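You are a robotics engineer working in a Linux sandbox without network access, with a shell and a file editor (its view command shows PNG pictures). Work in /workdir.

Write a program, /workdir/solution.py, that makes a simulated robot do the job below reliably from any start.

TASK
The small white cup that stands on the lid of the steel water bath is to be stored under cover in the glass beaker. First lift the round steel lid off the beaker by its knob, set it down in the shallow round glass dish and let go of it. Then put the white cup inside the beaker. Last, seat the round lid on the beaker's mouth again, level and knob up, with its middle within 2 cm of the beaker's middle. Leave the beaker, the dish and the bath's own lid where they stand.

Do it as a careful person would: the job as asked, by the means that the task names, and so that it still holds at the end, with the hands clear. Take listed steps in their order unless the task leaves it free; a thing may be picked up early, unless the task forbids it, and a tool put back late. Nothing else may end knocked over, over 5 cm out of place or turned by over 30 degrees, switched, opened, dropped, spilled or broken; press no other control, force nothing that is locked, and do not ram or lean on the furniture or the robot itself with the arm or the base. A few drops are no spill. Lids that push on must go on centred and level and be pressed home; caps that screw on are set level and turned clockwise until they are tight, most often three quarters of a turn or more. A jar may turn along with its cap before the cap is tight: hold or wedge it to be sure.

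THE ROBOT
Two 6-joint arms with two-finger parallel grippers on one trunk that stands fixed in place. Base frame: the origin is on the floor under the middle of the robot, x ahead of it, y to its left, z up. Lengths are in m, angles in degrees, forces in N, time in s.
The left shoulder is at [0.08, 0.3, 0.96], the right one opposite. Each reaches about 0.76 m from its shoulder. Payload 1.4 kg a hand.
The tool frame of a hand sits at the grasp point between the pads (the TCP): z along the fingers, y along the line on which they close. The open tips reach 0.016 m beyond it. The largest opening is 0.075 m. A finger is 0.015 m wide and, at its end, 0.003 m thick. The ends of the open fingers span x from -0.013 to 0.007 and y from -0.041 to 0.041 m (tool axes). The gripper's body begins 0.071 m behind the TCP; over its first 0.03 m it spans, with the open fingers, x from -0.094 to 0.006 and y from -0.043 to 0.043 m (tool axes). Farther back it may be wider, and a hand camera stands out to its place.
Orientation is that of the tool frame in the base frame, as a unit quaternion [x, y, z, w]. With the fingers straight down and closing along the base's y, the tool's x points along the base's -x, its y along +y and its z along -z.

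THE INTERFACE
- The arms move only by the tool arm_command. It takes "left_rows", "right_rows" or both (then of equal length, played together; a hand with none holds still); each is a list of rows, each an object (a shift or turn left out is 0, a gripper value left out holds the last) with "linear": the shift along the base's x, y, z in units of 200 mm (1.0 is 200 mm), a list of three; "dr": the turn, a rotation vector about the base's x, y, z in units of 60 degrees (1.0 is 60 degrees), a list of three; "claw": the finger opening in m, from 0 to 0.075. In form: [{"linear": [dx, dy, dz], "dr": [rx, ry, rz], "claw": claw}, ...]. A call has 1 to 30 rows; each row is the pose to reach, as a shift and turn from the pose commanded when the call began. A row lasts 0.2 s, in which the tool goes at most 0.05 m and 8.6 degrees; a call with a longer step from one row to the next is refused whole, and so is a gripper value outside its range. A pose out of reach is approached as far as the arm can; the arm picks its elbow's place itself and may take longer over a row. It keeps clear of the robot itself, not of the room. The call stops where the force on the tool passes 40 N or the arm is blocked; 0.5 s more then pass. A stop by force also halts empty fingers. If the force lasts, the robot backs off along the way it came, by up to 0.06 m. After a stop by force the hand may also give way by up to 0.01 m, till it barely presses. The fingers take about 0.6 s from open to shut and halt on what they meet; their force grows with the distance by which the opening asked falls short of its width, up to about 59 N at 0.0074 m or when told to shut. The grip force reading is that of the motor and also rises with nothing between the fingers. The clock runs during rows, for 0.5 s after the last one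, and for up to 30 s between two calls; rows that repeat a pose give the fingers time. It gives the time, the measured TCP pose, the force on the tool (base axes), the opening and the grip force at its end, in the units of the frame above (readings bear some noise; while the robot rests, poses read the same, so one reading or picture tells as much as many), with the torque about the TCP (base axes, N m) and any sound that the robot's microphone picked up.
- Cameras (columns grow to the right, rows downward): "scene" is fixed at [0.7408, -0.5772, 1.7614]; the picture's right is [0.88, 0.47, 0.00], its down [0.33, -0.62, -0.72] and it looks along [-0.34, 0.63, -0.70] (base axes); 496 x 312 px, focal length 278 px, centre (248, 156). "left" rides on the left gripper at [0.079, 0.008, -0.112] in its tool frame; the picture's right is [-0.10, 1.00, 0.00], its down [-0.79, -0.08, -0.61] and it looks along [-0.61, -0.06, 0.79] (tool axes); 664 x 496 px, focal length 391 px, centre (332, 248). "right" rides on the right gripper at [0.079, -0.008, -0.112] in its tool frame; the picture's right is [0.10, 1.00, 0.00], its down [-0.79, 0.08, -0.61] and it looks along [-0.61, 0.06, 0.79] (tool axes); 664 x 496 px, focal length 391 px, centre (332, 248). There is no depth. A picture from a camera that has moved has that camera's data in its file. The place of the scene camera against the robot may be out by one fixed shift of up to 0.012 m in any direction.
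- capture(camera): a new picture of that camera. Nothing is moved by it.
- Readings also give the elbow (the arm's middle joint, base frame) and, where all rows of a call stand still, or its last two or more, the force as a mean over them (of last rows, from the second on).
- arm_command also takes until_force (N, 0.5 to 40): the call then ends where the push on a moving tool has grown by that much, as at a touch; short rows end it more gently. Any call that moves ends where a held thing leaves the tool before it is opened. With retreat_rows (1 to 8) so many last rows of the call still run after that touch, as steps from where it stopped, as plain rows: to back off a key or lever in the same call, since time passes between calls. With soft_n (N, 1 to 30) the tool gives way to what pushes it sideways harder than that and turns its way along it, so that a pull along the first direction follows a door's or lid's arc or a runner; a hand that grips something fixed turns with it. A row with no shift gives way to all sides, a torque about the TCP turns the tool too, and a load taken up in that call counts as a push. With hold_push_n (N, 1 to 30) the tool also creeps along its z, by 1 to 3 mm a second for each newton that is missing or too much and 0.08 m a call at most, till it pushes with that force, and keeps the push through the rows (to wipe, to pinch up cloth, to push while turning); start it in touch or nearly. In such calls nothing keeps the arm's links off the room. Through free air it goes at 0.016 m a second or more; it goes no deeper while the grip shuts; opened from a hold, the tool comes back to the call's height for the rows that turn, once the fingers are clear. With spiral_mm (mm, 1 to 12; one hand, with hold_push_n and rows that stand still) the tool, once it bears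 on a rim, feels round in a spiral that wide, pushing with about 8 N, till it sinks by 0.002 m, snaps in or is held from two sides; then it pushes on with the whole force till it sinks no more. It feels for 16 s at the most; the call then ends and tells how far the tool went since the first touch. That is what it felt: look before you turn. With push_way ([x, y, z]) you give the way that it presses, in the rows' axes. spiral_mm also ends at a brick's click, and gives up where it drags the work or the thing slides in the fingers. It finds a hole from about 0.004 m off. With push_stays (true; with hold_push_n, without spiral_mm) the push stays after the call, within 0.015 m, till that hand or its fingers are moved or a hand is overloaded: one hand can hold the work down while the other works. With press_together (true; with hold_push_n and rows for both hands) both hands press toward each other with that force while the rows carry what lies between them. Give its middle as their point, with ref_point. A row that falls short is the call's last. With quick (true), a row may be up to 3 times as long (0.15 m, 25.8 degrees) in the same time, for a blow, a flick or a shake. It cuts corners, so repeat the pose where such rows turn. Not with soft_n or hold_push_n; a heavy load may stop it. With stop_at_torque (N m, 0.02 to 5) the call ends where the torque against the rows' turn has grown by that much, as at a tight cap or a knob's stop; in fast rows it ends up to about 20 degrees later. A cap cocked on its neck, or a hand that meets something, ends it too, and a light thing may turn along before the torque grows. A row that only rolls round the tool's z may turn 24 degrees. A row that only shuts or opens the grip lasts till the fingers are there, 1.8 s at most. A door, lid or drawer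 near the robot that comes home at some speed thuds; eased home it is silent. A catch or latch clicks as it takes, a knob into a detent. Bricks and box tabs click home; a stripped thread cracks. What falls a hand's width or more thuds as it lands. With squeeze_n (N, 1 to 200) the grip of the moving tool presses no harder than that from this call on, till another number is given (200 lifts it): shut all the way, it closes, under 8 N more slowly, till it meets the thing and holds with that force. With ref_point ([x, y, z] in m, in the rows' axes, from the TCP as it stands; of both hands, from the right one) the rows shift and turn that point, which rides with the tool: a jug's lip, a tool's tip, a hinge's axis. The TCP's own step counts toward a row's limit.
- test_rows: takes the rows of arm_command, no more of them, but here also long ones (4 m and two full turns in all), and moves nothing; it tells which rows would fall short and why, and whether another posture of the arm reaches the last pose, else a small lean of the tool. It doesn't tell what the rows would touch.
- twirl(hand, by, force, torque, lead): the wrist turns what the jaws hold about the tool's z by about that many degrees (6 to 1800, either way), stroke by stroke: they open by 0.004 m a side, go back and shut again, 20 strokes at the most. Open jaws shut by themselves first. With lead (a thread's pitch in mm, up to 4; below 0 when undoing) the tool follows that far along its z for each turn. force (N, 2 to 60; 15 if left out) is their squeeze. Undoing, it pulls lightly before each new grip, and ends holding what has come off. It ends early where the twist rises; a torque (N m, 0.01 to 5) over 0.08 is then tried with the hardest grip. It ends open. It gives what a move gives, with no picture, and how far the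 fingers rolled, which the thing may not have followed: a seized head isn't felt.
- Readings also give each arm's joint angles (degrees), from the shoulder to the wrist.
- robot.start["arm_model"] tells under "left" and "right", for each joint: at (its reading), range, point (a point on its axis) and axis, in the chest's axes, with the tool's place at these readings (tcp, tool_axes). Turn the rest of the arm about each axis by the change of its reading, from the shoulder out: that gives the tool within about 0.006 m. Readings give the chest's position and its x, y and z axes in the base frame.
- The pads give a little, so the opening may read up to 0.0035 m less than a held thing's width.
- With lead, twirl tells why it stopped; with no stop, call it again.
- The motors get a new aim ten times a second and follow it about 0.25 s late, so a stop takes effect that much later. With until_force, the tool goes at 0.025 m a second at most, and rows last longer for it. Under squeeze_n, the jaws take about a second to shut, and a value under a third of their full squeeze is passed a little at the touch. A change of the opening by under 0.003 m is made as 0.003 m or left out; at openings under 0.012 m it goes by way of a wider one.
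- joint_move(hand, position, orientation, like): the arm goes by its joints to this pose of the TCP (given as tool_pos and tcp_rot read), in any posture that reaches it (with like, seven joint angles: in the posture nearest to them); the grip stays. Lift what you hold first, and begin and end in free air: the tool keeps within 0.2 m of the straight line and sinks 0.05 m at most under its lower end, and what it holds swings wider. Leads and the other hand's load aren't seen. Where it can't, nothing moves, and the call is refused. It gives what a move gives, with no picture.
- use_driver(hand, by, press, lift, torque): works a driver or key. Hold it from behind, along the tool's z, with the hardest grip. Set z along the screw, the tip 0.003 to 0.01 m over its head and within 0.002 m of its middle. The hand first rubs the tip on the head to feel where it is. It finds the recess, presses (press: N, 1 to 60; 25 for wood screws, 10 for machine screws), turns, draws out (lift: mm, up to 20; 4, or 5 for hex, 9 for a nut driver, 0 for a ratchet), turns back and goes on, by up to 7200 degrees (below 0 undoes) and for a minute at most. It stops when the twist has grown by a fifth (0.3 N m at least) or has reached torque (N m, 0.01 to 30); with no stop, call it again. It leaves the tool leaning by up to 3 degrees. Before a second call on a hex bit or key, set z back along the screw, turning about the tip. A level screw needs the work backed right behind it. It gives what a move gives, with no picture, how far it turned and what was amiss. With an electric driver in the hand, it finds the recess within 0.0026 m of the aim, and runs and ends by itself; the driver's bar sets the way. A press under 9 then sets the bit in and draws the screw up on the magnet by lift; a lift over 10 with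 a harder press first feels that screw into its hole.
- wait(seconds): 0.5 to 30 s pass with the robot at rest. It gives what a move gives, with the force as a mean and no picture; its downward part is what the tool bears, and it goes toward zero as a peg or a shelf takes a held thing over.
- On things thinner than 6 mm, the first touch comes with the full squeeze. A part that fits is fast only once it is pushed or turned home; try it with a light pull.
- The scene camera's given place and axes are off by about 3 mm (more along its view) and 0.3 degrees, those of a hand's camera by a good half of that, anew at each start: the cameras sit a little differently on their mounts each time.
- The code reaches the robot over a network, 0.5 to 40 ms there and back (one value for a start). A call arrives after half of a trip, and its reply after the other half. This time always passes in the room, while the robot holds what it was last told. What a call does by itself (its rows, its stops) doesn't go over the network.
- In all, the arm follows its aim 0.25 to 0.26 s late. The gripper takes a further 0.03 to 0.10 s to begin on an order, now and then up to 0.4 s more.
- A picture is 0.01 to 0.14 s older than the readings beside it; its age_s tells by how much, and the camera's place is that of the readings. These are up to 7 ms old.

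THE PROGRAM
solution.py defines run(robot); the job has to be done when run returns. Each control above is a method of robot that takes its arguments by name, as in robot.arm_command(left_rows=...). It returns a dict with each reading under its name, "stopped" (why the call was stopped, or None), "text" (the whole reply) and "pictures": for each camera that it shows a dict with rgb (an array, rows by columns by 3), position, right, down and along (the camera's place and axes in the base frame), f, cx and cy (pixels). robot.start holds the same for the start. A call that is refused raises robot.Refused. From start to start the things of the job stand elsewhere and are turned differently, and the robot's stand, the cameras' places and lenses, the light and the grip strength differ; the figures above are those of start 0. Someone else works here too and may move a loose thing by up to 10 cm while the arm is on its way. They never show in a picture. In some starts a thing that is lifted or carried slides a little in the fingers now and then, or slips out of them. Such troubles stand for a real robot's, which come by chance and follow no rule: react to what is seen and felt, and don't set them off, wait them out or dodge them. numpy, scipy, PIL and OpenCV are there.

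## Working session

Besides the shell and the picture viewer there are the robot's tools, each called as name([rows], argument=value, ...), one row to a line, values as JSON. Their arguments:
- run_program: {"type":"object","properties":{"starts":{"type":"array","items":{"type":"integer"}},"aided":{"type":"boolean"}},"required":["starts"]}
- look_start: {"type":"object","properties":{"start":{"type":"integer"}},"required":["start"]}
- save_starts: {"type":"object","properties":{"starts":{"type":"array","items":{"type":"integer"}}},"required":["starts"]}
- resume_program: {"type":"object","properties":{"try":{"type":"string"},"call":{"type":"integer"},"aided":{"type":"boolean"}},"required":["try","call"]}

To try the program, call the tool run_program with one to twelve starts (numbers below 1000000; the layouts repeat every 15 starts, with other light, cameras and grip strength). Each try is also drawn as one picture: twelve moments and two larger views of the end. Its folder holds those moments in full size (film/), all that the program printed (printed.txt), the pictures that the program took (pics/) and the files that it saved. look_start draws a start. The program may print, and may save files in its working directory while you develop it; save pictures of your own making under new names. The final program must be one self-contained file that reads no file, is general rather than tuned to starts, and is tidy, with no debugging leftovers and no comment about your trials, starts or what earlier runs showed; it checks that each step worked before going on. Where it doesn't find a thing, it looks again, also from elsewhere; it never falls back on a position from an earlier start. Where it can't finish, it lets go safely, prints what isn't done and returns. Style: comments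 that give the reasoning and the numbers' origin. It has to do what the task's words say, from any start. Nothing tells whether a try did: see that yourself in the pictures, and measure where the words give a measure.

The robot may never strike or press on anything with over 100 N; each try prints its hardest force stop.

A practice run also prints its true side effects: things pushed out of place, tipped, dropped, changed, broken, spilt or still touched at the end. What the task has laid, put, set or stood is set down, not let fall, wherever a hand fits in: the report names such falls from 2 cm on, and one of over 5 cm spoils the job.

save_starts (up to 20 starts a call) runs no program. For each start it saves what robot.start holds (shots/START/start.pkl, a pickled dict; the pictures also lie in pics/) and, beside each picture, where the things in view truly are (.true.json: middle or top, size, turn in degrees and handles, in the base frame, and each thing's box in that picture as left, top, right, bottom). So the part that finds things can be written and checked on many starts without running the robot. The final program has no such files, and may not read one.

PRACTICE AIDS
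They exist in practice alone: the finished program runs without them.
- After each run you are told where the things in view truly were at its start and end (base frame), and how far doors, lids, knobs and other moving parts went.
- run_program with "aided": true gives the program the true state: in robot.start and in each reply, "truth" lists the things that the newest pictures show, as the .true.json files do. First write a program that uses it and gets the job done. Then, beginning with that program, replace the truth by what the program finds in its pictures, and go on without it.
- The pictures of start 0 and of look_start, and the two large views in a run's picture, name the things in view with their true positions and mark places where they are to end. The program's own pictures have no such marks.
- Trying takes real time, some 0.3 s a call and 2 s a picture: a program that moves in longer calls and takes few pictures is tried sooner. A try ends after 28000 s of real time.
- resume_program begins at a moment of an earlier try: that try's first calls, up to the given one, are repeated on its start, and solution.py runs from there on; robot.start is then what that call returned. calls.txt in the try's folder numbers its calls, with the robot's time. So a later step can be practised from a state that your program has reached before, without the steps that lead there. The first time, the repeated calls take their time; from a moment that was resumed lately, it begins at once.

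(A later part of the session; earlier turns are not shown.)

```bash
cd /workdir; cat > dev/base.py <<'E'
import numpy as np, pickle, json
from scipy.spatial.transform import Rotation as Rot
def ori(yaw,pitch,roll=0):
    return Rot.from_euler('z',yaw,degrees=True).as_matrix()@Rot.from_euler('y',-pitch,degrees=True).as_matrix()@np.diag([-1,1,-1.])@Rot.from_euler('z',roll,degrees=True).as_matrix()
LOG=[]
class Bot:
    def __init__(s,robot):
        s.r=robot; s.last=dict(robot.start); s.truth={}
        s.note(robot.start,'start')
    def note(s,rep,tag):
        s.last.update({k:v for k,v in rep.items()})
        for t in (rep.get('truth') or []):
            if isinstance(t,dict) and 'name' in t: s.truth[t['name']]=t
        LOG.append((tag,rep))
        return rep
    def pose(s,h):
        return np.array(s.last[h+'_tool_pos']),Rot.from_quat(s.last[h+'_tcp_rot']).as_matrix()
    def show(s,h,tag,p=None,R=None):
        a,b=s.pose(h); e=''
        if p is not None: e=f'err mm {np.round((a-p)*1e3,1)} deg {np.round(np.degrees(Rot.from_matrix(b@R.T).as_rotvec()),1)}'
        print(f"{s.last['clock']:.1f} {h} {tag} p {a} {e} F {s.last[h+'_wrist_force']} w {s.last[h+'_width']} g {s.last[h+'_gripper_force']} q {s.last[h+'_joint angles']} stop {s.last['stopped']}")
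    def go(s,h,p=None,R=None,claw=None,step=0.03,hold=1,tag='',**kw):
        a,b=s.pose(h)
        p=a if p is None else np.array(p,float); R=b if R is None else R
        d=p-a; w=np.degrees(Rot.from_matrix(R@b.T).as_rotvec())
        n=int(max(1,np.ceil(np.linalg.norm(d)/step),np.ceil(np.linalg.norm(w)/7)))
        rows=[{'linear':list(d*f/0.2),'dr':list(w*f/60)} for f in list(np.arange(1,n+1)/n)+[1]*hold]
        if claw is not None:
            for r in rows: r['claw']=claw
        rep=s.note(s.r.arm_command(**{h+'_rows':rows},**kw),'go '+h+' '+tag)
        s.show(h,tag,p,R); return rep
    def grip(s,h,w,**kw):
        rep=s.note(s.r.arm_command(**{h+'_rows':[{'claw':w}]},**kw),'grip'); s.show(h,'grip'); return rep
    def cap(s,c,tag=''):
        return s.note(s.r.capture(camera=c),'cap '+c+' '+tag)
    def save(s):
        pickle.dump(LOG,open('log.pkl','wb'))
E
cat > dev/e1.py <<'E'
def run(robot):
    b=Bot(robot)
    try:
        print(robot.start.keys()); print(robot.start.get('truth'))
        for h in ('right','left'):
            p,R=b.pose(h); rep=b.go(h,[p[0]-0.02,p[1],1.02],tag='up')
        print(rep.keys(), rep['pictures'].keys()); print(rep['text'])
        b.go('right',[0.33,-0.28,1.12],ori(10,28),tag='view'); rep=b.cap('right'); print(rep.keys(), rep['text'])
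        b.go('left',[0.33,0.3,1.15],ori(0,45),tag='view')
        b.go('left',[0.40,0.32,1.30],ori(3,66),tag='view'); b.cap('left')
        b.go('left',[0.50,0.33,1.30],ori(3,72),tag='view'); b.cap('left')
        b.go('left',[0.57,0.333,1.262],ori(3,70),tag='view'); b.cap('left')
        b.go('right',[0.50,-0.19,1.08],ori(14,35),tag='view'); b.cap('right')
        b.go('right',[0.57,-0.176,1.055],ori(14,38),tag='view'); b.cap('right')
        b.cap('scene')
        # the hands look at each other
        b.go('left',[0.36,0.30,1.28],ori(0,66),tag='back')
        b.go('left',[0.30,0.15,1.10],ori(-70,55),tag='side')
        b.go('right',[0.36,-0.2,1.12],ori(14,35),tag='back')
        b.go('right',[0.36,-0.06,1.04],ori(15,25),tag='show'); b.cap('left','g open')
        b.grip('right',0.03); b.cap('left','g30'); b.cap('right','g30')
        b.grip('right',0.0); b.cap('left','g0'); b.cap('right','g0')
        b.go('right',[0.36,-0.06,1.04],ori(80,25),tag='show'); b.cap('left','g0')
        b.grip('right',0.03); b.cap('left','g30')
        b.cap('scene')
    finally: b.save()
E
cat dev/base.py dev/e1.py > solution.py
```

```text
(no output)
```

run_program(starts=[0], aided=true)

```text
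start 0: the program ran to its end; ended at 31 s after 32 calls; force stops 0; side effects: none; picture: runs/003_start0/film.png
truly, at the start (base frame, m): plug middle [0.593, -0.172, 1.008], turned -115.0 degrees; petri dish middle [0.447, -0.264, 0.907], turned 127.0 degrees; small white cup middle [0.619, 0.335, 1.198], turned -90.0 degrees; lab beaker middle [0.594, -0.17, 0.947], turned -115.0 degrees; air pump middle [0.483, 0.504, 0.949], turned -15.0 degrees; outer rig lead middle [0.384, 0.697, 0.781]
truly, at the end (base frame, m): plug middle [0.593, -0.172, 1.008], turned -115.0 degrees; petri dish middle [0.447, -0.264, 0.907], turned 127.0 degrees; small white cup middle [0.619, 0.335, 1.198], turned -90.0 degrees; lab beaker middle [0.594, -0.17, 0.947], turned -115.0 degrees; steel bath lid middle [0.615, 0.16, 1.207], turned -90.0 degrees; air pump middle [0.483, 0.504, 0.949], turned -15.0 degrees; rotameter valve middle [0.61, 0.403, 1.288], turned to 0.0 degrees (shut 0.0, open 270.0); warming bath return hose middle [0.723, 0.03, 1.283]
truly, parts that move: rotameter valve turns from 0 (shut) to 270 (open) degrees: 0 at the start, 0 to 0 on the way, 0 at the end; centre boss thumb screw turns from 0 (shut) to 180 (open) degrees: -0 at the start, -0 to -0 on the way, -0 at the end; lower boss wing screw turns from 0 (shut) to 180 (open) degrees: 0 at the start, 0 to 0 on the way, 0 at the end; centre boss wing screw turns from 0 (shut) to 180 (open) degrees: 0 at the start, 0 to 0 on the way, 0 at the end; warming bath switch turns from -10 (shut) to 10 (open) degrees: 10 at the start, 10 to 10 on the way, 10 at the end; warming bath temperature knob turns from 0 (shut) to 270 (open) degrees: 98 at the start, 98 to 98 on the way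, 98 at the end; upper boss thumb screw turns from 0 (shut) to 180 (open) degrees: -0 at the start, -0 to -0 on the way, -0 at the end; warming bath set key slides from 0 (shut) to 2 (open) mm: -0 at the start, -0 to -0 on the way, -0 at the end
0.5] deg [-0.1  0.5 -0.3] F [2.0, 0.9, 1.0] w 0.075 g 0.0 q [3.1, -8.1, 0.0, 80.3, 80.4, 87.0, -5.9] stop None
dict_keys(['stopped', 'text', 'taken', 'truth', 'pictures']) taken
7.4 left view p [0.3298 0.2998 1.151 ] err mm [-0.2 -0.2  1. ] deg [ 0.2  0.2 -0.2] F [2.4, -2.4, 3.2] w 0.075 g 0.1 q [0.1, -20.9, 0.0, 89.3, 66.8, 90.1, -0.2] stop None
9.3 left view p [0.4002 0.3193 1.3025] err mm [ 0.2 -0.7  2.5] deg [ 0.1 -0.9 -0.2] F [-1.5, -1.7, -5.1] w 0.075 g 0.2 q [-3.5, -3.7, 0.0, 49.6, 67.2, 89.4, -0.3] stop None
10.8 left view p [0.4991 0.3307 1.2999] err mm [-0.9  0.7 -0.1] deg [-0.   0.4  0.1] F [-4.8, -0.5, -9.0] w 0.075 g 0.1 q [-4.4, 10.9, 0.0, 41.2, 56.3, 88.8, -0.4] stop None
12.2 left view p [0.5688 0.3341 1.264 ] err mm [-1.2  1.1  2. ] deg [ 0.  -0.6 -0.2] F [-5.2, 0.1, -3.9] w 0.075 g 0.1 q [-4.2, 23.4, 0.0, 33.8, 52.3, 88.7, -0.4] stop None
14.3 right view p [ 0.4992 -0.1909  1.0843] err mm [-0.8 -0.9  4.3] deg [ 0.3 -0.8  0.4] F [-5.0, -1.7, -3.3] w 0.075 g 0.0 q [13.9, 21.2, 0.0, 59.5, 63.5, 89.7, -0.4] stop None
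15.7 right view p [ 0.5716 -0.1735  1.0569] err mm [1.6 2.5 1.9] deg [ 0.1 -0.5  0.1] F [-11.6, -2.7, -6.8] w 0.075 g 0.0 q [13.9, 37.9, 0.0, 41.5, 62.1, 89.9, -0.3] stop None
18.0 left back p [0.3644 0.2995 1.2786] err mm [ 4.4 -0.5 -1.4] deg [-0.2  0.1  0.3] F [-0.4, -0.1, -4.8] w 0.075 g 0.1 q [0.2, -15.0, 0.0, 65.6, 63.5, 90.4, 0.4] stop None
20.9 left side p [0.3018 0.1513 1.1029] err mm [1.8 1.3 2.9] deg [ 0.2 -0.6  0.8] F [0.2, 1.1, 1.1] w 0.075 g 0.0 q [12.7, -21.6, 0.0, 105.3, 57.6, 47.2, -41.1] stop None
23.2 right back p [ 0.3641 -0.1981  1.1175] err mm [ 4.1  1.9 -2.5] deg [ 0.1 -0.3  0.2] F [2.2, -1.0, 3.4] w 0.075 g 0.1 q [19.4, -5.6, 0.0, 81.9, 68.4, 92.9, 4.2] stop None
25.1 right show p [ 0.3553 -0.0626  1.0399] err mm [-4.7 -2.6 -0.1] deg [-0.1  0.7 -0.3] F [-4.0, -3.5, -2.7] w 0.075 g 0.0 q [40.6, 13.1, 0.0, 76.7, 68.0, 100.4, 23.9] stop None
26.1 right grip p [ 0.3553 -0.0625  1.0406]  F [-0.6, -1.4, -0.4] w 0.0295 g 0.0 q [40.8, 13.1, 0.0, 76.6, 67.9, 100.7, 23.8] stop None
27.0 right grip p [ 0.3554 -0.0627  1.0403]  F [-2.9, -2.0, -2.0] w 0.0 g 45.0 q [40.8, 13.3, 0.0, 76.3, 68.3, 100.6, 23.8] stop None
29.8 right show p [ 0.3603 -0.059   1.0402] err mm [0.3 1.  0.2] deg [-0.  -0.3 -0.1] F [-5.6, -3.1, -3.7] w 0.0 g 45.7 q [35.7, 16.6, 0.0, 72.0, 72.8, 73.0, -41.4] stop None
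30.8 right grip p [ 0.3603 -0.0588  1.0404]  F [-1.0, -0.6, -0.3] w 0.03 g 0.0 q [35.7, 16.5, 0.0, 72.0, 72.8, 73.0, -41.4] stop None
```

```bash
cd /workdir; ls runs/003_start0 runs/003_start0/pics | head -100; head -c 2500 runs/003_start0/printed.txt; cat runs/003_start0/calls.txt | cut -c1-150
```

```text
runs/003_start0:
calls.txt
film
film.png
log.pkl
pics
printed.txt
solution.py

runs/003_start0/pics:
000_left.json
000_left.png
000_right.json
000_right.png
000_scene.json
000_scene.png
005_right.json
005_right.png
008_left.json
008_left.png
011_left.json
011_left.png
013_left.json
013_left.png
015_right.json
015_right.png
017_right.json
017_right.png
018_scene.json
018_scene.png
024_left.json
024_left.png
027_left.json
027_left.png
028_right.json
028_right.png
030_left.json
030_left.png
031_right.json
031_right.png
033_left.json
033_left.png
035_left.json
035_left.png
036_scene.json
036_scene.png
dict_keys(['stopped', 'text', 'clock', 'left_tool_pos', 'left_tcp_rot', 'left_wrist_force', 'left_moment', 'left_width', 'left_gripper_force', 'left_joint angles', 'left_elbow', 'right_tool_pos', 'right_tcp_rot', 'right_wrist_force', 'right_moment', 'right_width', 'right_gripper_force', 'right_joint angles', 'right_elbow', 'chest position', 'chest axes', 'truth', 'pictures', 'arm_model'])
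[{'name': 'plug', 'centre': [0.593, -0.172, 1.008], 'size': [0.068, 0.068, 0.027], 'yaw': -115.0, 'tilt': 0, 'foot_top_z': [0.995, 1.022], 'handles': [[0.593, -0.172, 1.017]]}, {'name': 'petri dish', 'centre': [0.447, -0.264, 0.907], 'size': [0.088, 0.088, 0.014], 'yaw': 127.0, 'tilt': 0, 'foot_top_z': [0.9, 0.914]}, {'name': 'small white cup', 'centre': [0.619, 0.335, 1.198], 'size': [0.03, 0.029, 0.021], 'yaw': -90.0, 'tilt': 0, 'foot_top_z': [1.187, 1.208]}, {'name': 'lab beaker', 'centre': [0.594, -0.17, 0.947], 'size': [0.075, 0.071, 0.095], 'yaw': -115.0, 'tilt': 0, 'foot_top_z': [0.9, 0.995]}, {'name': 'air pump', 'centre': [0.483, 0.504, 0.949], 'size': [0.237, 0.108, 0.098], 'yaw': -15.0, 'tilt': 0, 'foot_top_z': [0.9, 0.998]}, {'name': 'outer rig lead', 'centre': [0.384, 0.697, 0.781], 'corners': [[0.449, 0.672, 0.558], [0.45, 0.814, 0.923], [0.45, 0.814, 0.923], [0.342, 0.678, 0.817]], 'top_z': 0.923}]
1.8 right up p [ 0.2854 -0.3     1.0166] err mm [-1.3 -0.2 -3.4] deg [-0.   0.8 -0. ] F [-0.3, 0.0, -2.0] w 0.075 g 0.0 q [0.3, 0.3, 0.0, 96.1, 84.1, 90.2, -0.3] stop None
3.5 left up p [0.2855 0.2999 1.0164] err mm [-1.3  0.1 -3.6] deg [0.1 0.7 0.1] F [-0.9, 0.3, -1.5] w 0.075 g 0.0 q [0.3, 0.2, 0.0, 96.2, 84.0, 90.3, -0.2] stop None
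dict_keys(['stopped', 'text', 'clock', 'left_tool_pos', 'left_tcp_rot', 'left_wrist_force', 'left_moment', 'left_width', 'left_gripper_force', 'left_joint angles', 'left_elbow', 'right_tool_pos', 'right_tcp_rot', 'right_wrist_force', 'right_moment', 'right_width', 'right_gripper_force', 'right_joint angles', 'right_elbow', "left joints allow a turn about the tool's z of", 'chest position', 'chest axes', 'truth', 'pictures']) dict_keys([])
clock: 3.5
left_tool_pos: [0.2855, 0.2999, 1.0164]
left_tcp_rot: [0.004, 1.0, 0.003, -0.003]
left_wrist_force: [-0.9, 0.3, -1.5]
left_moment: [-0.04, -0.04, -0.03]
left_width: 0.075
left_gripper_force: 0.0
left_joint angles: [0.3, 0.2, 0.0, 96.2, 84.0, 90.3, -0.2]
left_elbow: [0.0808, 0.3002, 1.224]
right_tool_pos: [0.2854, -0.3, 1.0166]
right_tcp_rot: [-0.004, 1.0, -0.002, -0.003]
right_wrist_forc1 1.8 s arm_command
2 3.5 s arm_command
3 5.2 s arm_command
4 5.2 s capture
5 7.4 s arm_command
6 9.3 s arm_command
7 9.3 s capture
8 10.8 s arm_command
9 10.8 s capture
10 12.2 s arm_command
11 12.2 s capture
12 14.3 s arm_command
13 14.3 s capture
14 15.7 s arm_command
15 15.7 s capture
16 15.7 s capture
17 18.0 s arm_command
18 20.9 s arm_command
19 23.2 s arm_command
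20 25.1 s arm_command
21 25.1 s capture
22 26.1 s arm_command
23 26.1 s capture
24 26.1 s capture
25 27.0 s arm_command
26 27.1 s capture
27 27.1 s capture
28 29.8 s arm_command
29 29.8 s capture
30 30.8 s arm_command
31 30.8 s capture
32 30.8 s capture
```

View /workdir/runs/003_start0/film.png

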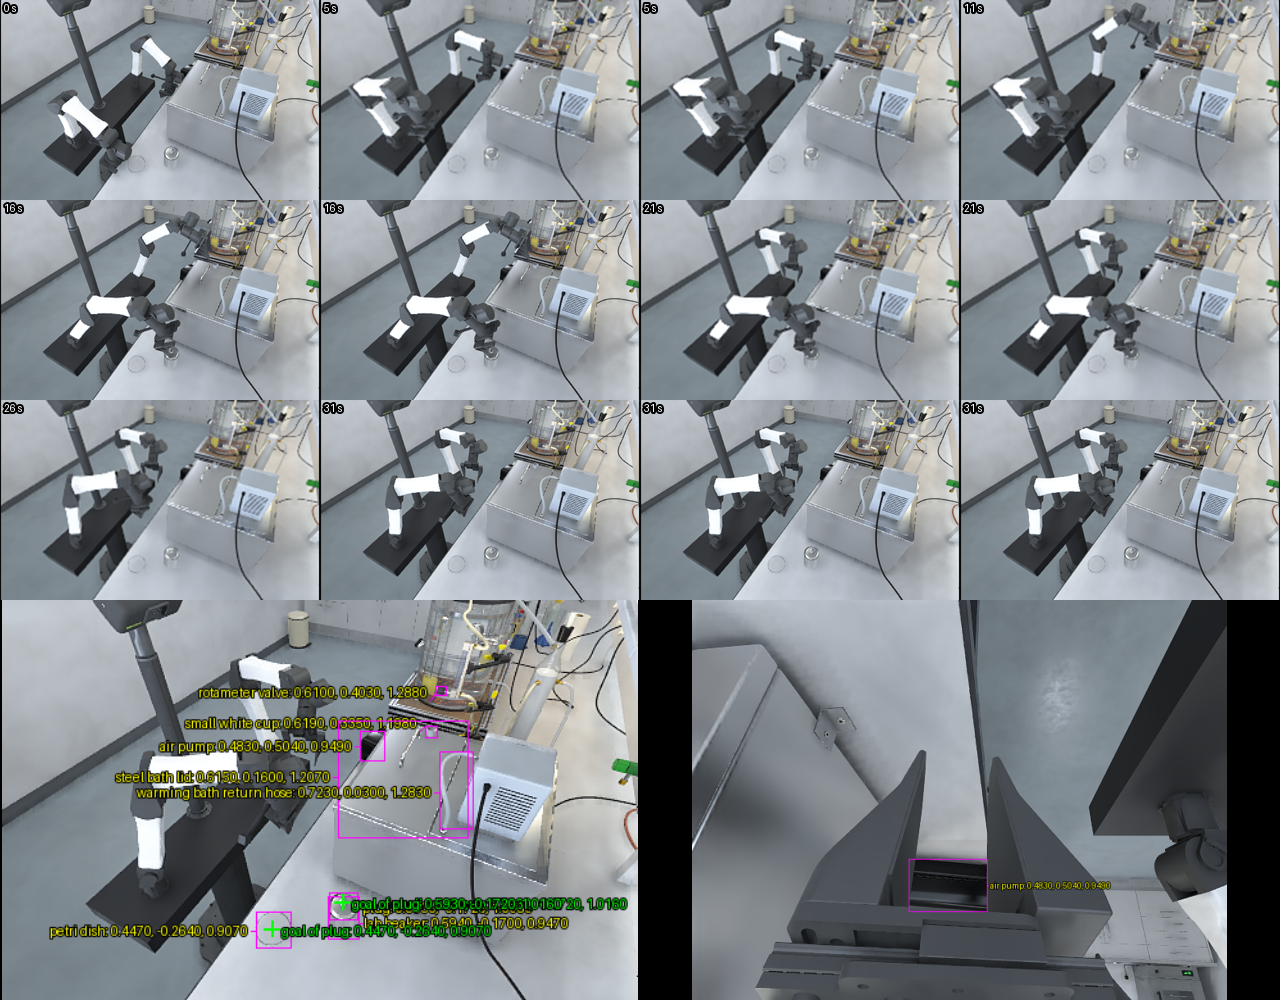

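```bash
cd /workdir; cat > dev/sheet.py <<'E'
import cv2, numpy as np, sys
# sheet.py out cols scale files...
out,cols,sc=sys.argv[1],int(sys.argv[2]),float(sys.argv[3]); ims=[]
for f in sys.argv[4:]:
    im=cv2.imread(f)
    if im.shape[0]==496: im=im[::-1,::-1].copy()
    else:
        c=np.zeros((496,664,3),np.uint8); r=cv2.resize(im,(664,int(664*im.shape[0]/im.shape[1]))); c[:min(496,len(r))]=r[:496]; im=c
    im=cv2.resize(im,None,fx=sc,fy=sc,interpolation=cv2.INTER_AREA if sc<1 else cv2.INTER_CUBIC)
    cv2.putText(im,f.split('/')[-1][:-4],(5,18),0,0.6,(0,255,255),2); ims.append(im)
while len(ims)%cols: ims.append(np.zeros_like(ims[0]))
cv2.imwrite(out,np.vstack([np.hstack(ims[i:i+cols]) for i in range(0,len(ims),cols)]))
E
P=runs/003_start0/pics; python3 dev/sheet.py dev/a.png 3 1 $P/005_right.png $P/015_right.png $P/017_right.png $P/008_left.png $P/011_left.png $P/013_left.png;  python3 dev/sheet.py dev/b.png 3 1 $P/024_left.png $P/027_left.png $P/030_left.png $P/033_left.png $P/035_left.png $P/031_right.png
```

```text
(no output)
```

View /workdir/dev/a.png

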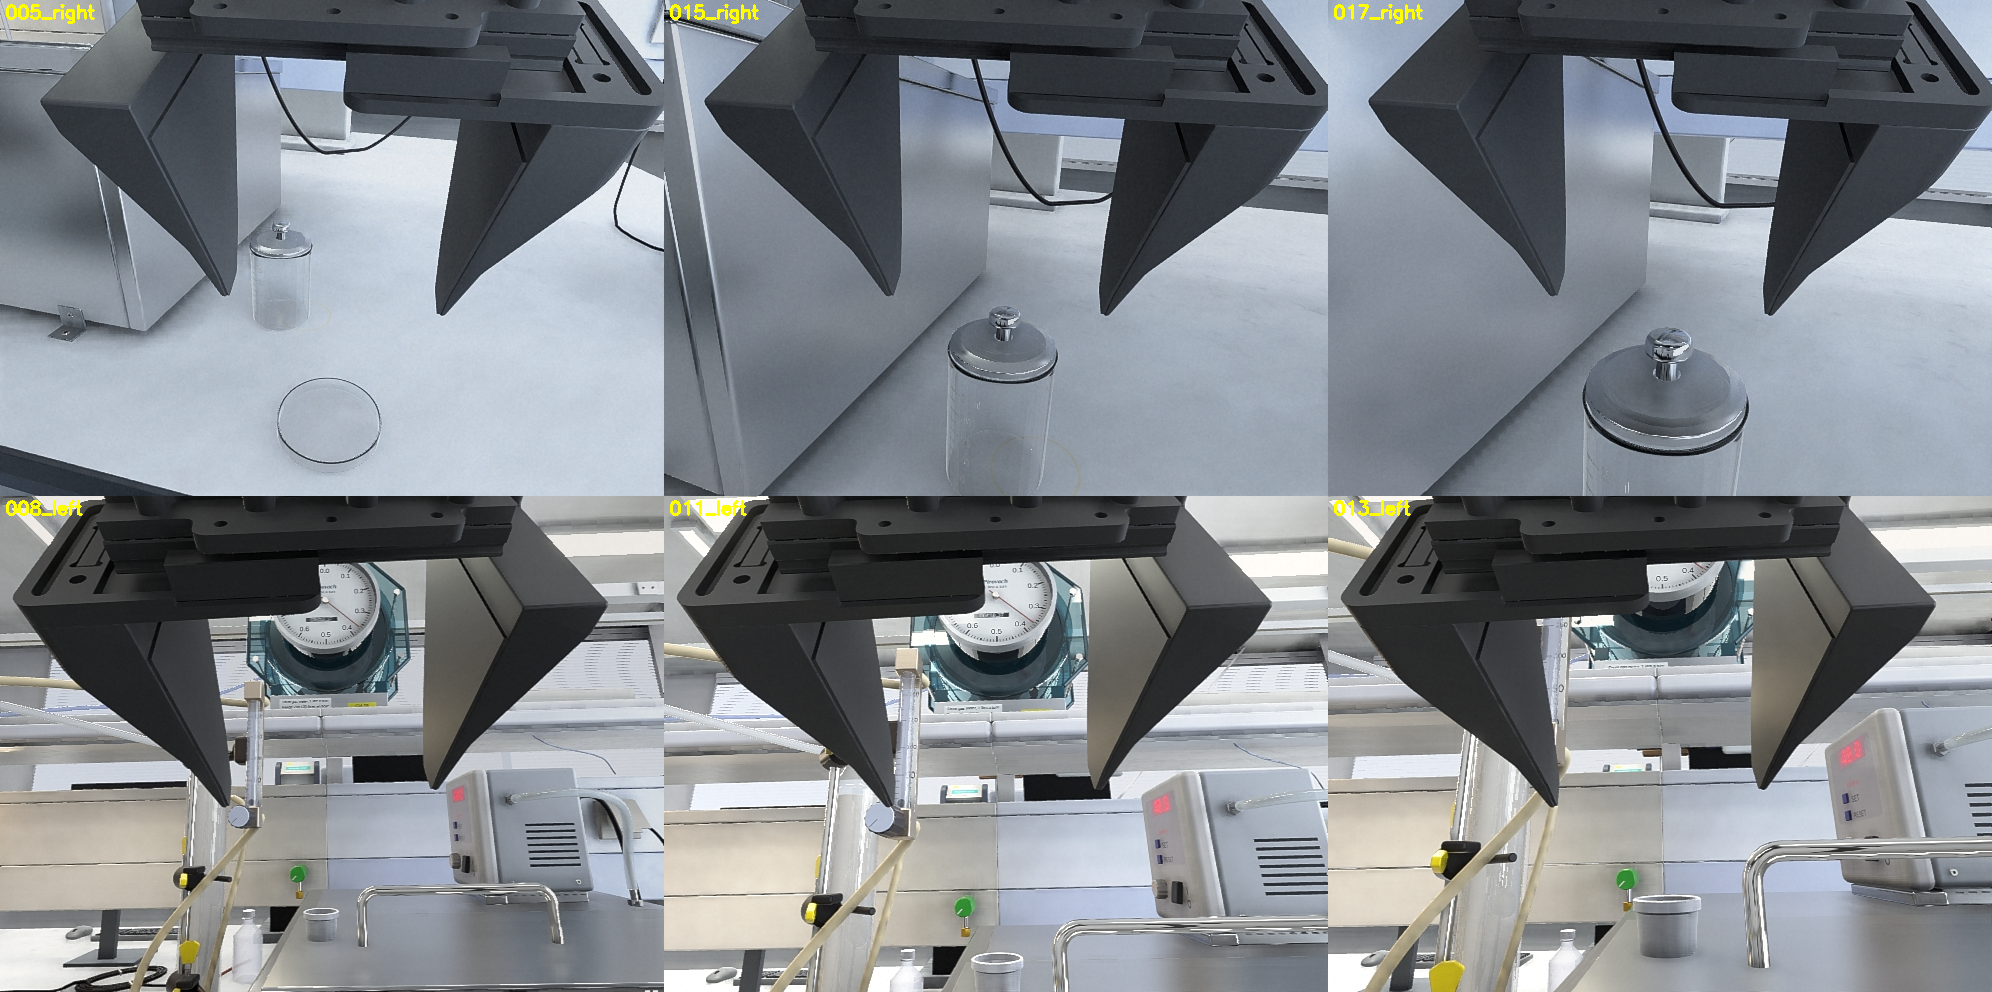

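View /workdir/dev/b.png

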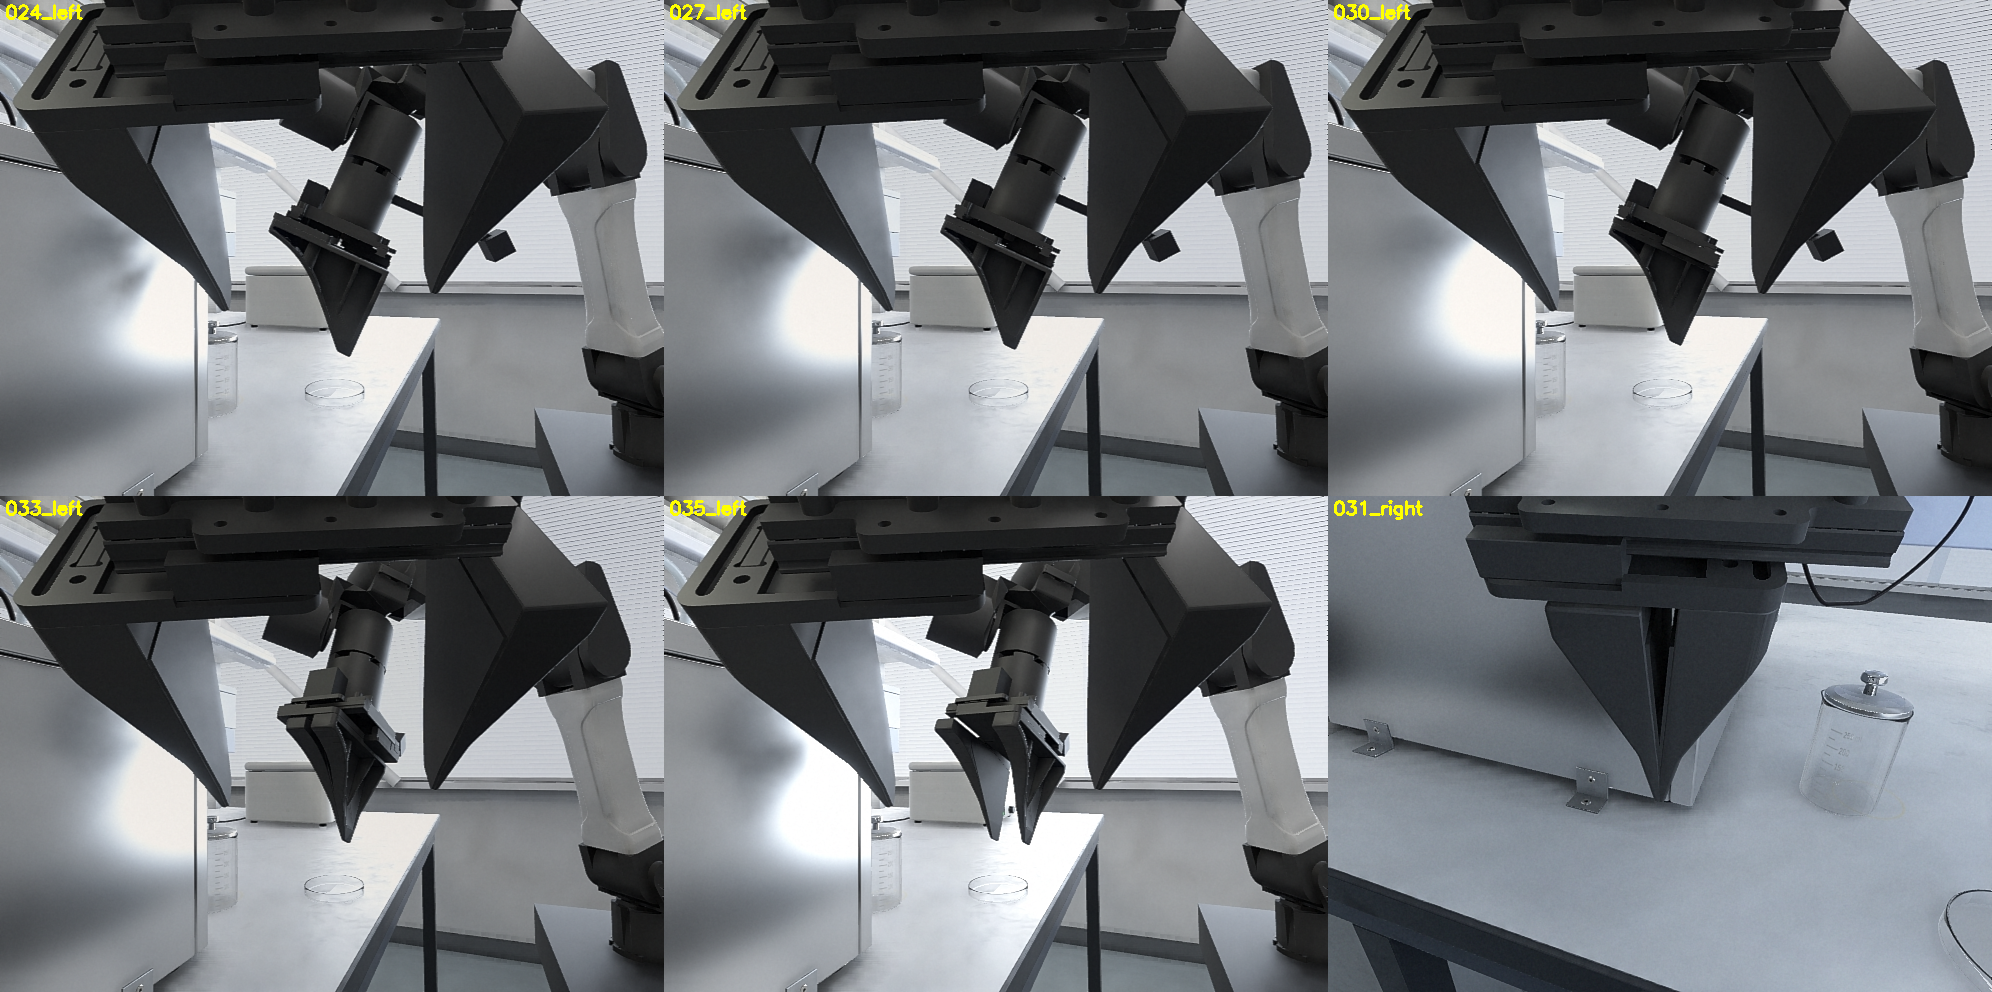

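```bash
cd /workdir; cat > dev/util.py <<'E'
import numpy as np, pickle, cv2, json
from scipy.spatial.transform import Rotation as Rot
def cam(p):
    return np.array(p['position'],float), np.array([p['right'],p['down'],p['along']],float).T
def proj(p,X):
    c,R=cam(p); v=(np.asarray(X)-c)@R
    return v[...,:2]/v[...,2:]*p['f']+[p['cx'],p['cy']]
def shots(path):
    L=pickle.load(open(path,'rb')); last={}; out=[]
    for tag,rep in L:
        last.update(rep)
        for c,p in (rep.get('pictures') or {}).items(): out.append((tag,c,p,dict(last)))
    return out
def pose(st,h): return np.array(st[h+'_tool_pos']),Rot.from_quat(st[h+'_tcp_rot']).as_matrix()
E
cat > dev/f1.py <<'E'
import sys; sys.path.insert(0,'dev')
from util import *
S=shots('runs/003_start0/log.pkl')
for i,s in enumerate(S): print(i,s[0],s[1])
ims=[]
for i,yy in ((13,0.0),(10,0.04)):
    tag,c,p,st=S[i]; t,R=pose(st,'right')
    print(tag, R.T@(p['position']-t))
    k=5000
    X,Z=np.meshgrid(np.arange(-0.12,0.10,1/k),np.arange(-0.16,0.04,1/k))
    uv=proj(p,t+np.stack([X,X*0+yy*(1 if (R.T@(p['position']-t))[1]>0 else -1),Z],-1)@R.T).astype(np.float32)-0.5
    im=cv2.remap(p['rgb'],uv[...,0],uv[...,1],cv2.INTER_CUBIC); im=((im/255.)**0.5*255).astype(np.uint8)
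    for v in np.arange(-0.16,0.11,0.01):
        cv2.line(im,(int((v+.12)*k),0),(int((v+.12)*k),2000),(255,0,0) if abs(v)<1e-6 else (0,200,255),1)
        cv2.line(im,(0,int((v+.16)*k)),(2000,int((v+.16)*k)),(255,0,0) if abs(v)<1e-6 else (0,200,255),1)
    ims.append(im[:,:,::-1])
cv2.imwrite('dev/a.png',ims[0])
E
python3 dev/f1.py
```

```text
0 start scene
1 start right
2 start left
3 cap right  right
4 cap left  left
5 cap left  left
6 cap left  left
7 cap right  right
8 cap right  right
9 cap scene  scene
10 cap left g open left
11 cap left g30 left
12 cap right g30 right
13 cap left g0 left
14 cap right g0 right
15 cap left g0 left
16 cap left g30 left
17 cap scene  scene
cap left g0 [-0.02280889  0.35918817 -0.05917527]
cap left g open [-0.02198164  0.35934723 -0.05829909]
```

View /workdir/dev/a.png

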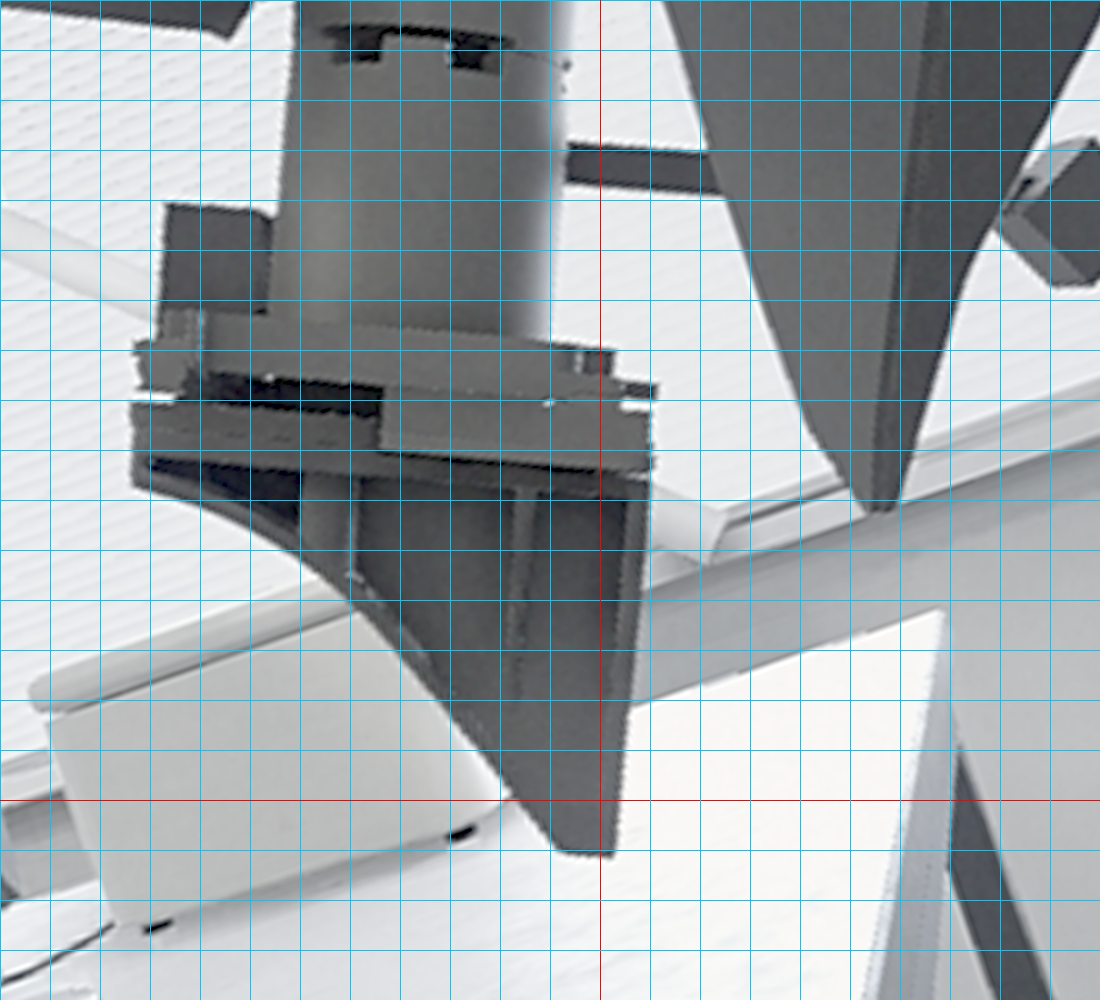

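```bash
cd /workdir; cat >> dev/util.py <<'E'
def circ(c,r,n=72):
    a=np.linspace(0,2*np.pi,n,endpoint=False); return np.asarray(c)+r*np.stack([np.cos(a),np.sin(a),0*a],1)
def draw(im,uv,col,sc=1):
    for u,v in uv:
        if abs(u)<5000 and abs(v)<5000: cv2.circle(im,(int(round(u*sc*16)),int(round(v*sc*16))),8,col,-1,cv2.LINE_AA,4)
E
cat > dev/f2.py <<'E'
import sys; sys.path.insert(0,'dev')
from util import *
S=shots('runs/003_start0/log.pkl')
ims=[]
for i in (3,7,8,4,6,14):
    tag,c,p,st=S[i]; im=p['rgb'][:,:,::-1].copy()
    for C,r in (([0.593,-0.172,0.995],0.034),([0.593,-0.172,1.022],0.008),([0.593,-0.172,0.9],0.033),([0.447,-0.264,0.914],0.044),([0.619,0.335,1.208],0.015),([0.619,0.335,1.187],0.0125)):
        draw(im,proj(p,circ(C,r)),(0,0,255))
    ims.append(im[::-1,::-1])
    print(i,[ (t['name'],t.get('box')) for t in st['truth']][:3])
cv2.imwrite('dev/a.png',np.vstack([np.hstack(ims[:3]),np.hstack(ims[3:])]))
a=cv2.resize(S[8][2]['rgb'][::-1,::-1,::-1][310:496,230:450],None,fx=4,fy=4,interpolation=cv2.INTER_CUBIC)
b=cv2.resize(S[6][2]['rgb'][::-1,::-1,::-1][310:496,270:490],None,fx=4,fy=4,interpolation=cv2.INTER_CUBIC)
cv2.imwrite('dev/b.png',np.hstack([a,b]))
E
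python3 dev/f2.py
```

```text
3 [('plug', None), ('petri dish', None), ('small white cup', None)]
7 [('plug', None), ('petri dish', None), ('small white cup', None)]
8 [('plug', None), ('petri dish', None), ('small white cup', None)]
4 [('plug', None), ('petri dish', None), ('small white cup', None)]
6 [('plug', None), ('petri dish', None), ('small white cup', None)]
14 [('plug', None), ('petri dish', None), ('small white cup', None)]
```

View /workdir/dev/a.png

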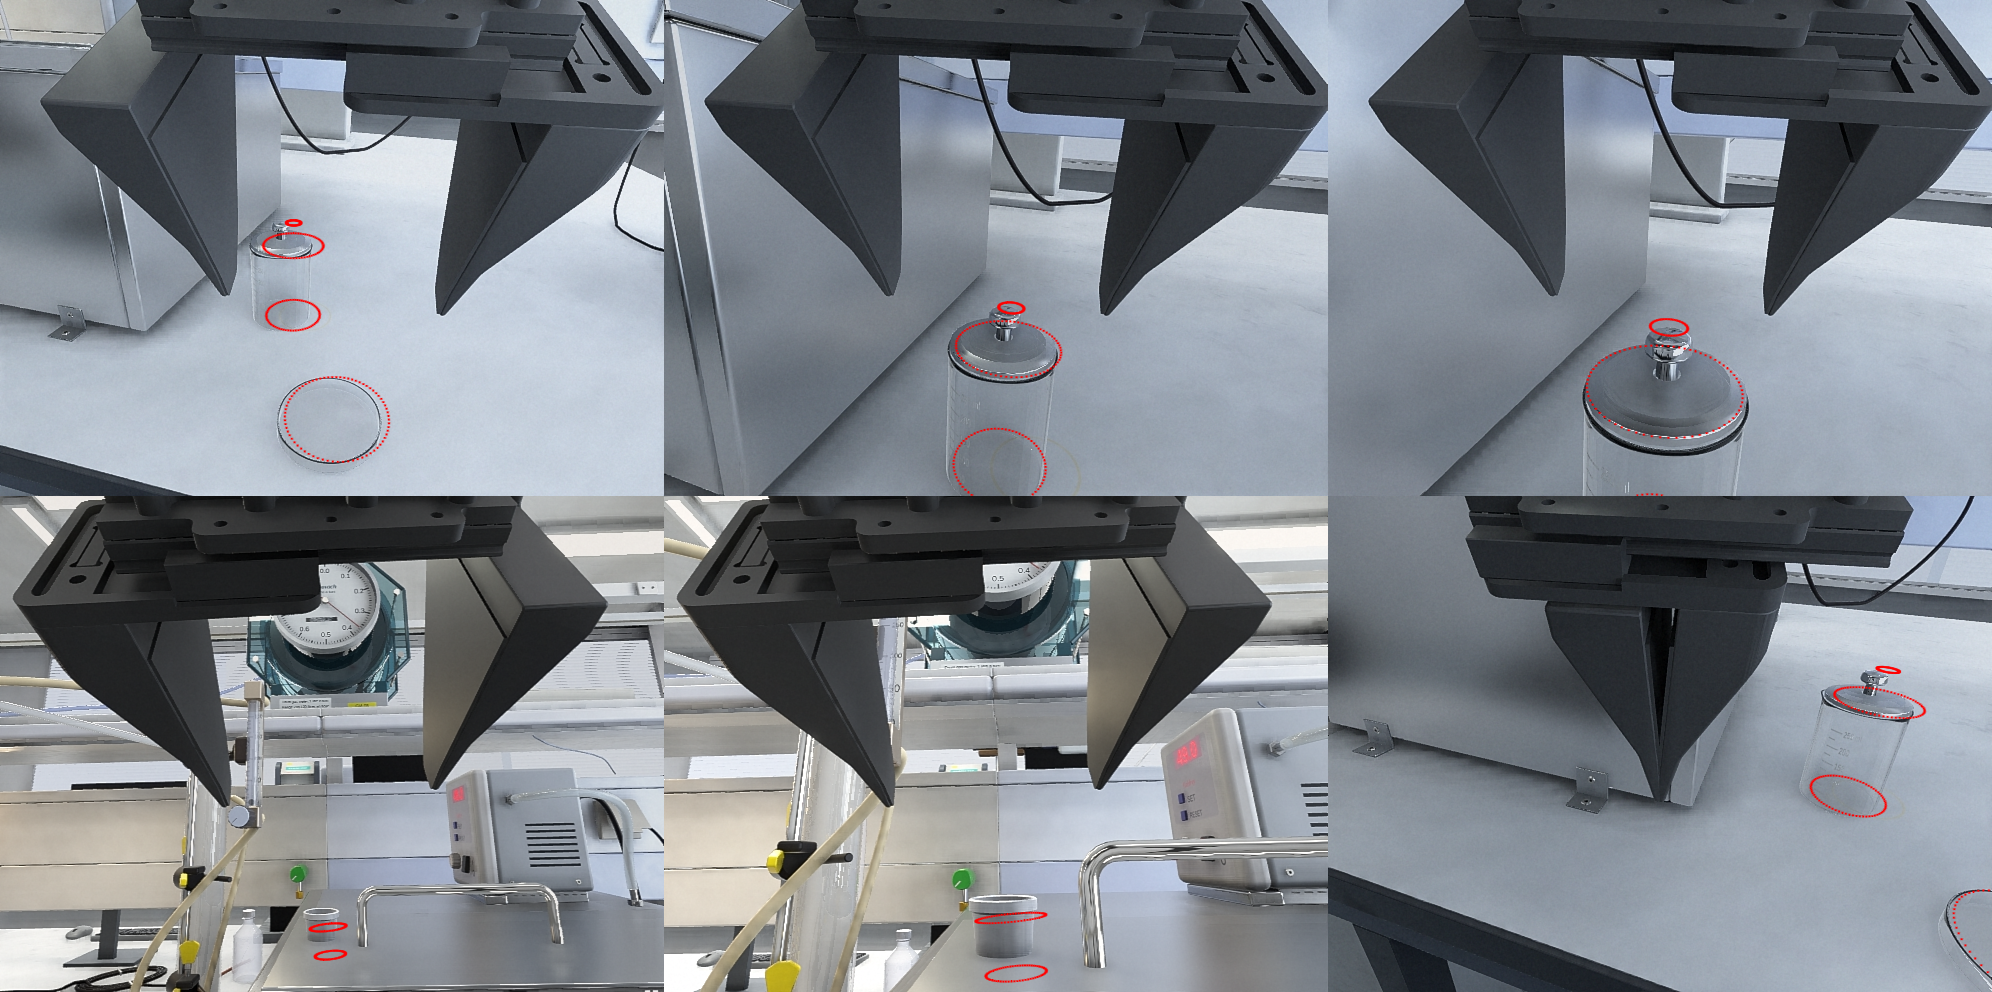

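View /workdir/dev/b.png

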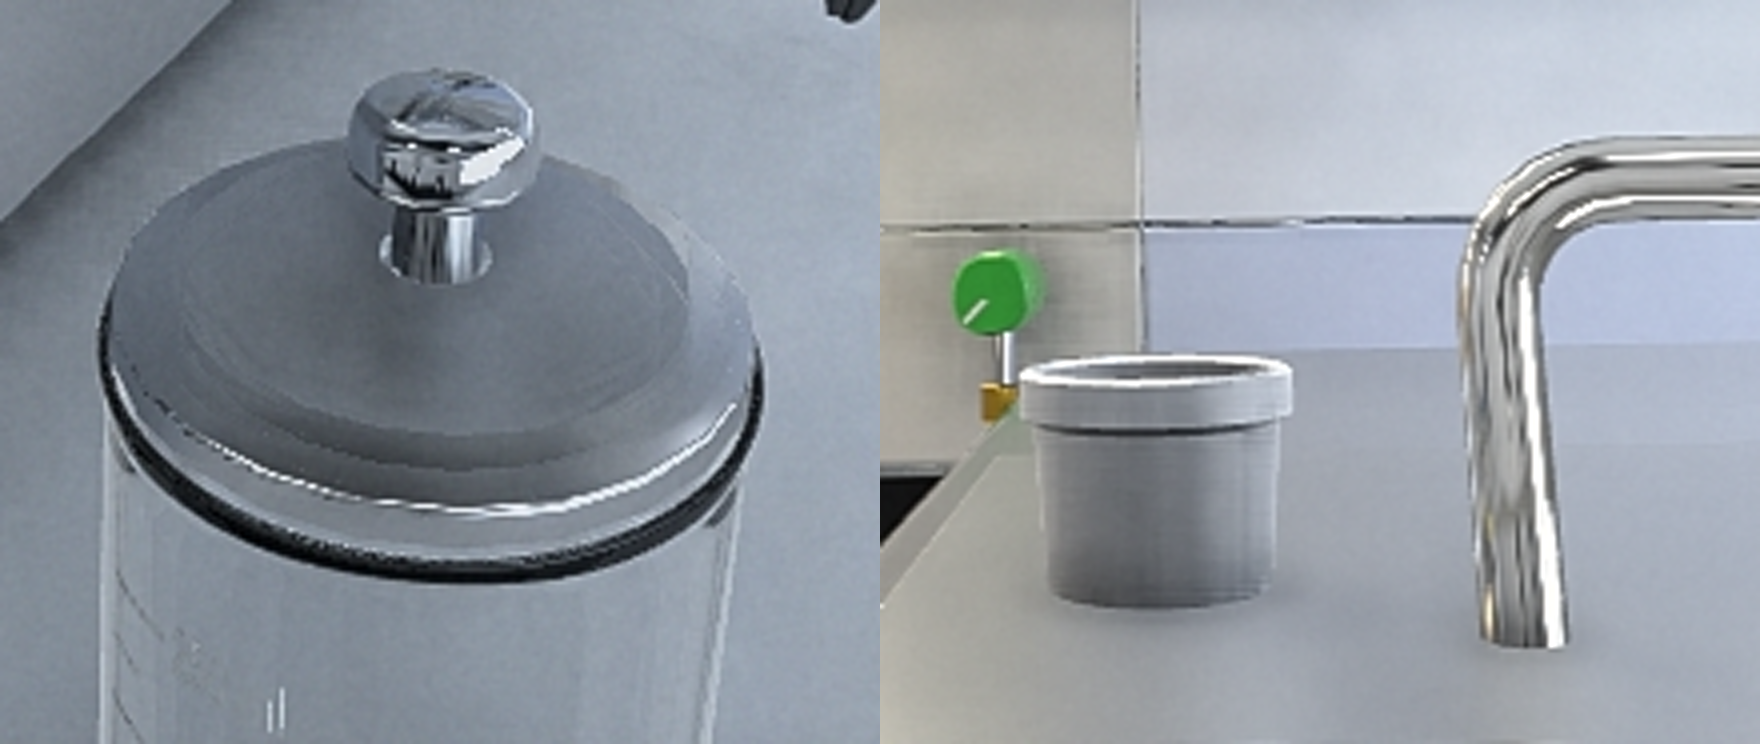

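```bash
cd /workdir; cat > dev/e2.py <<'E'
def az(h,p): return np.degrees(np.arctan2(p[1]-(0.3 if h=='left' else -0.3),p[0]-0.06))
def run(robot):
    b=Bot(robot); up=np.array([0,0,1.])
    def T(n):
        t=b.truth[n]; print('   truth',n,t['centre'],'tilt',t.get('tilt'),t.get('foot_top_z')); return np.array(t['centre'])
    def fine(h,p,R,n=2,**k):
        for i in range(n): b.go(h,p,R,**(k if i==0 else {}))
    try:
        for h in ('right','left'):
            p,R=b.pose(h); rep=b.go(h,[p[0]-0.02,p[1],1.02],tag='up')
        K=T('plug')+[0,0,0.009-0.002]; D=T('petri dish'); B=T('lab beaker')
        R=ori(az('right',K),38); G=np.array([-0.003,0,0.007])
        b.go('right',[0.40,-0.25,1.12],R,tag='view',claw=0.05); b.cap('right')
        b.go('right',K-R@G+[-0.02,0,0.03],R,tag='pre'); b.cap('right')
        fine('right',K-R@G,R,tag='at',step=0.01); b.cap('right')
        b.grip('right',0.0,squeeze_n=25); b.cap('right'); T('plug')
        b.go('right',K-R@G+[0,0,0.025],R,tag='lift',step=0.008); b.cap('right'); T('plug')
        b.go('right',K-R@G+[-0.09,-0.05,0.03],R,tag='back'); b.cap('right'); T('plug')
        R2=ori(az('right',D),38); K2=np.array([D[0],D[1],0.902+0.020])
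        b.go('right',K2-R2@G+[0,0,0.10],R2,tag='over dish'); b.cap('right'); T('plug')
        b.go('right',K2-R2@G+[0,0,0.03],R2,tag='over dish'); b.cap('right'); e=T('plug')-D; e[2]=0
        for z in (0.012,0.006,0.002,-0.002,-0.006):
            b.go('right',K2-R2@G-e+[0,0,z],R2,tag='down',step=0.005,hold=2); b.cap('right'); T('plug')
        b.grip('right',0.045); b.cap('right'); T('plug')
        b.go('right',K2-R2@G+[0,0,0.04],R2,tag='off',step=0.015); b.cap('right'); T('plug')
        b.go('right',K2-R2@G+[-0.02,0,0.14],ori(0,25),tag='off'); b.cap('right'); T('plug')
        b.go('right',[0.50,-0.19,1.07],ori(14,30),tag='view',claw=0.003); b.cap('right')
        B=T('lab beaker'); M=np.array([B[0],B[1],0.995]); tip=np.array([-0.001,0,0.016])
        R=ori(az('right',B),35)
        b.go('right',M-R@tip+[0,0,0.02],R,tag='over beaker'); b.cap('right')
        for d,pit in ((0.01,31),(0.025,28),(0.035,27),(0.04,26),(0.045,25),(0.05,25),(0.055,25)):
            R=ori(az('right',B),pit); rep=b.go('right',M-R@tip-up*d,R,tag=f'in {d}',step=0.005,hold=2); b.cap('right'); T('lab beaker')
        R=ori(az('right',B),35)
        b.go('right',M-R@tip+[0,0,0.02],R,tag='out',step=0.01)
        b.go('right',[0.36,-0.3,1.10],ori(0,30),tag='park')
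        C=T('small white cup')+[0,0.007,0.008]
        b.go('left',[0.33,0.3,1.15],ori(0,45),tag='view',claw=0.042)
        b.go('left',[0.45,0.35,1.28],ori(-8,66),tag='view'); b.cap('left')
        R=ori(-10,68); Gc=np.array([-0.002,0,0.006])
        b.go('left',C-R@Gc+[-0.05,0.008,0.045],R,tag='pre'); b.cap('left')
        b.go('left',C-R@Gc+[-0.025,0.004,0.03],R,tag='pre',step=0.01); b.cap('left')
        fine('left',C-R@Gc+[0,0,0.005],R,tag='at',step=0.008); b.cap('left'); b.cap('scene'); T('small white cup')
        b.grip('left',0.0,squeeze_n=8); b.cap('left'); T('small white cup')
        b.go('left',C-R@Gc+[-0.02,0.003,0.03],R,tag='lift',step=0.008); b.cap('left'); T('small white cup')
        b.go('left',C-R@Gc+[-0.10,0.003,0.04],R,tag='lift',step=0.02); b.cap('left'); T('small white cup')
    finally: b.save()
E
cat dev/base.py dev/e2.py > solution.py
```

```text
(no output)
```

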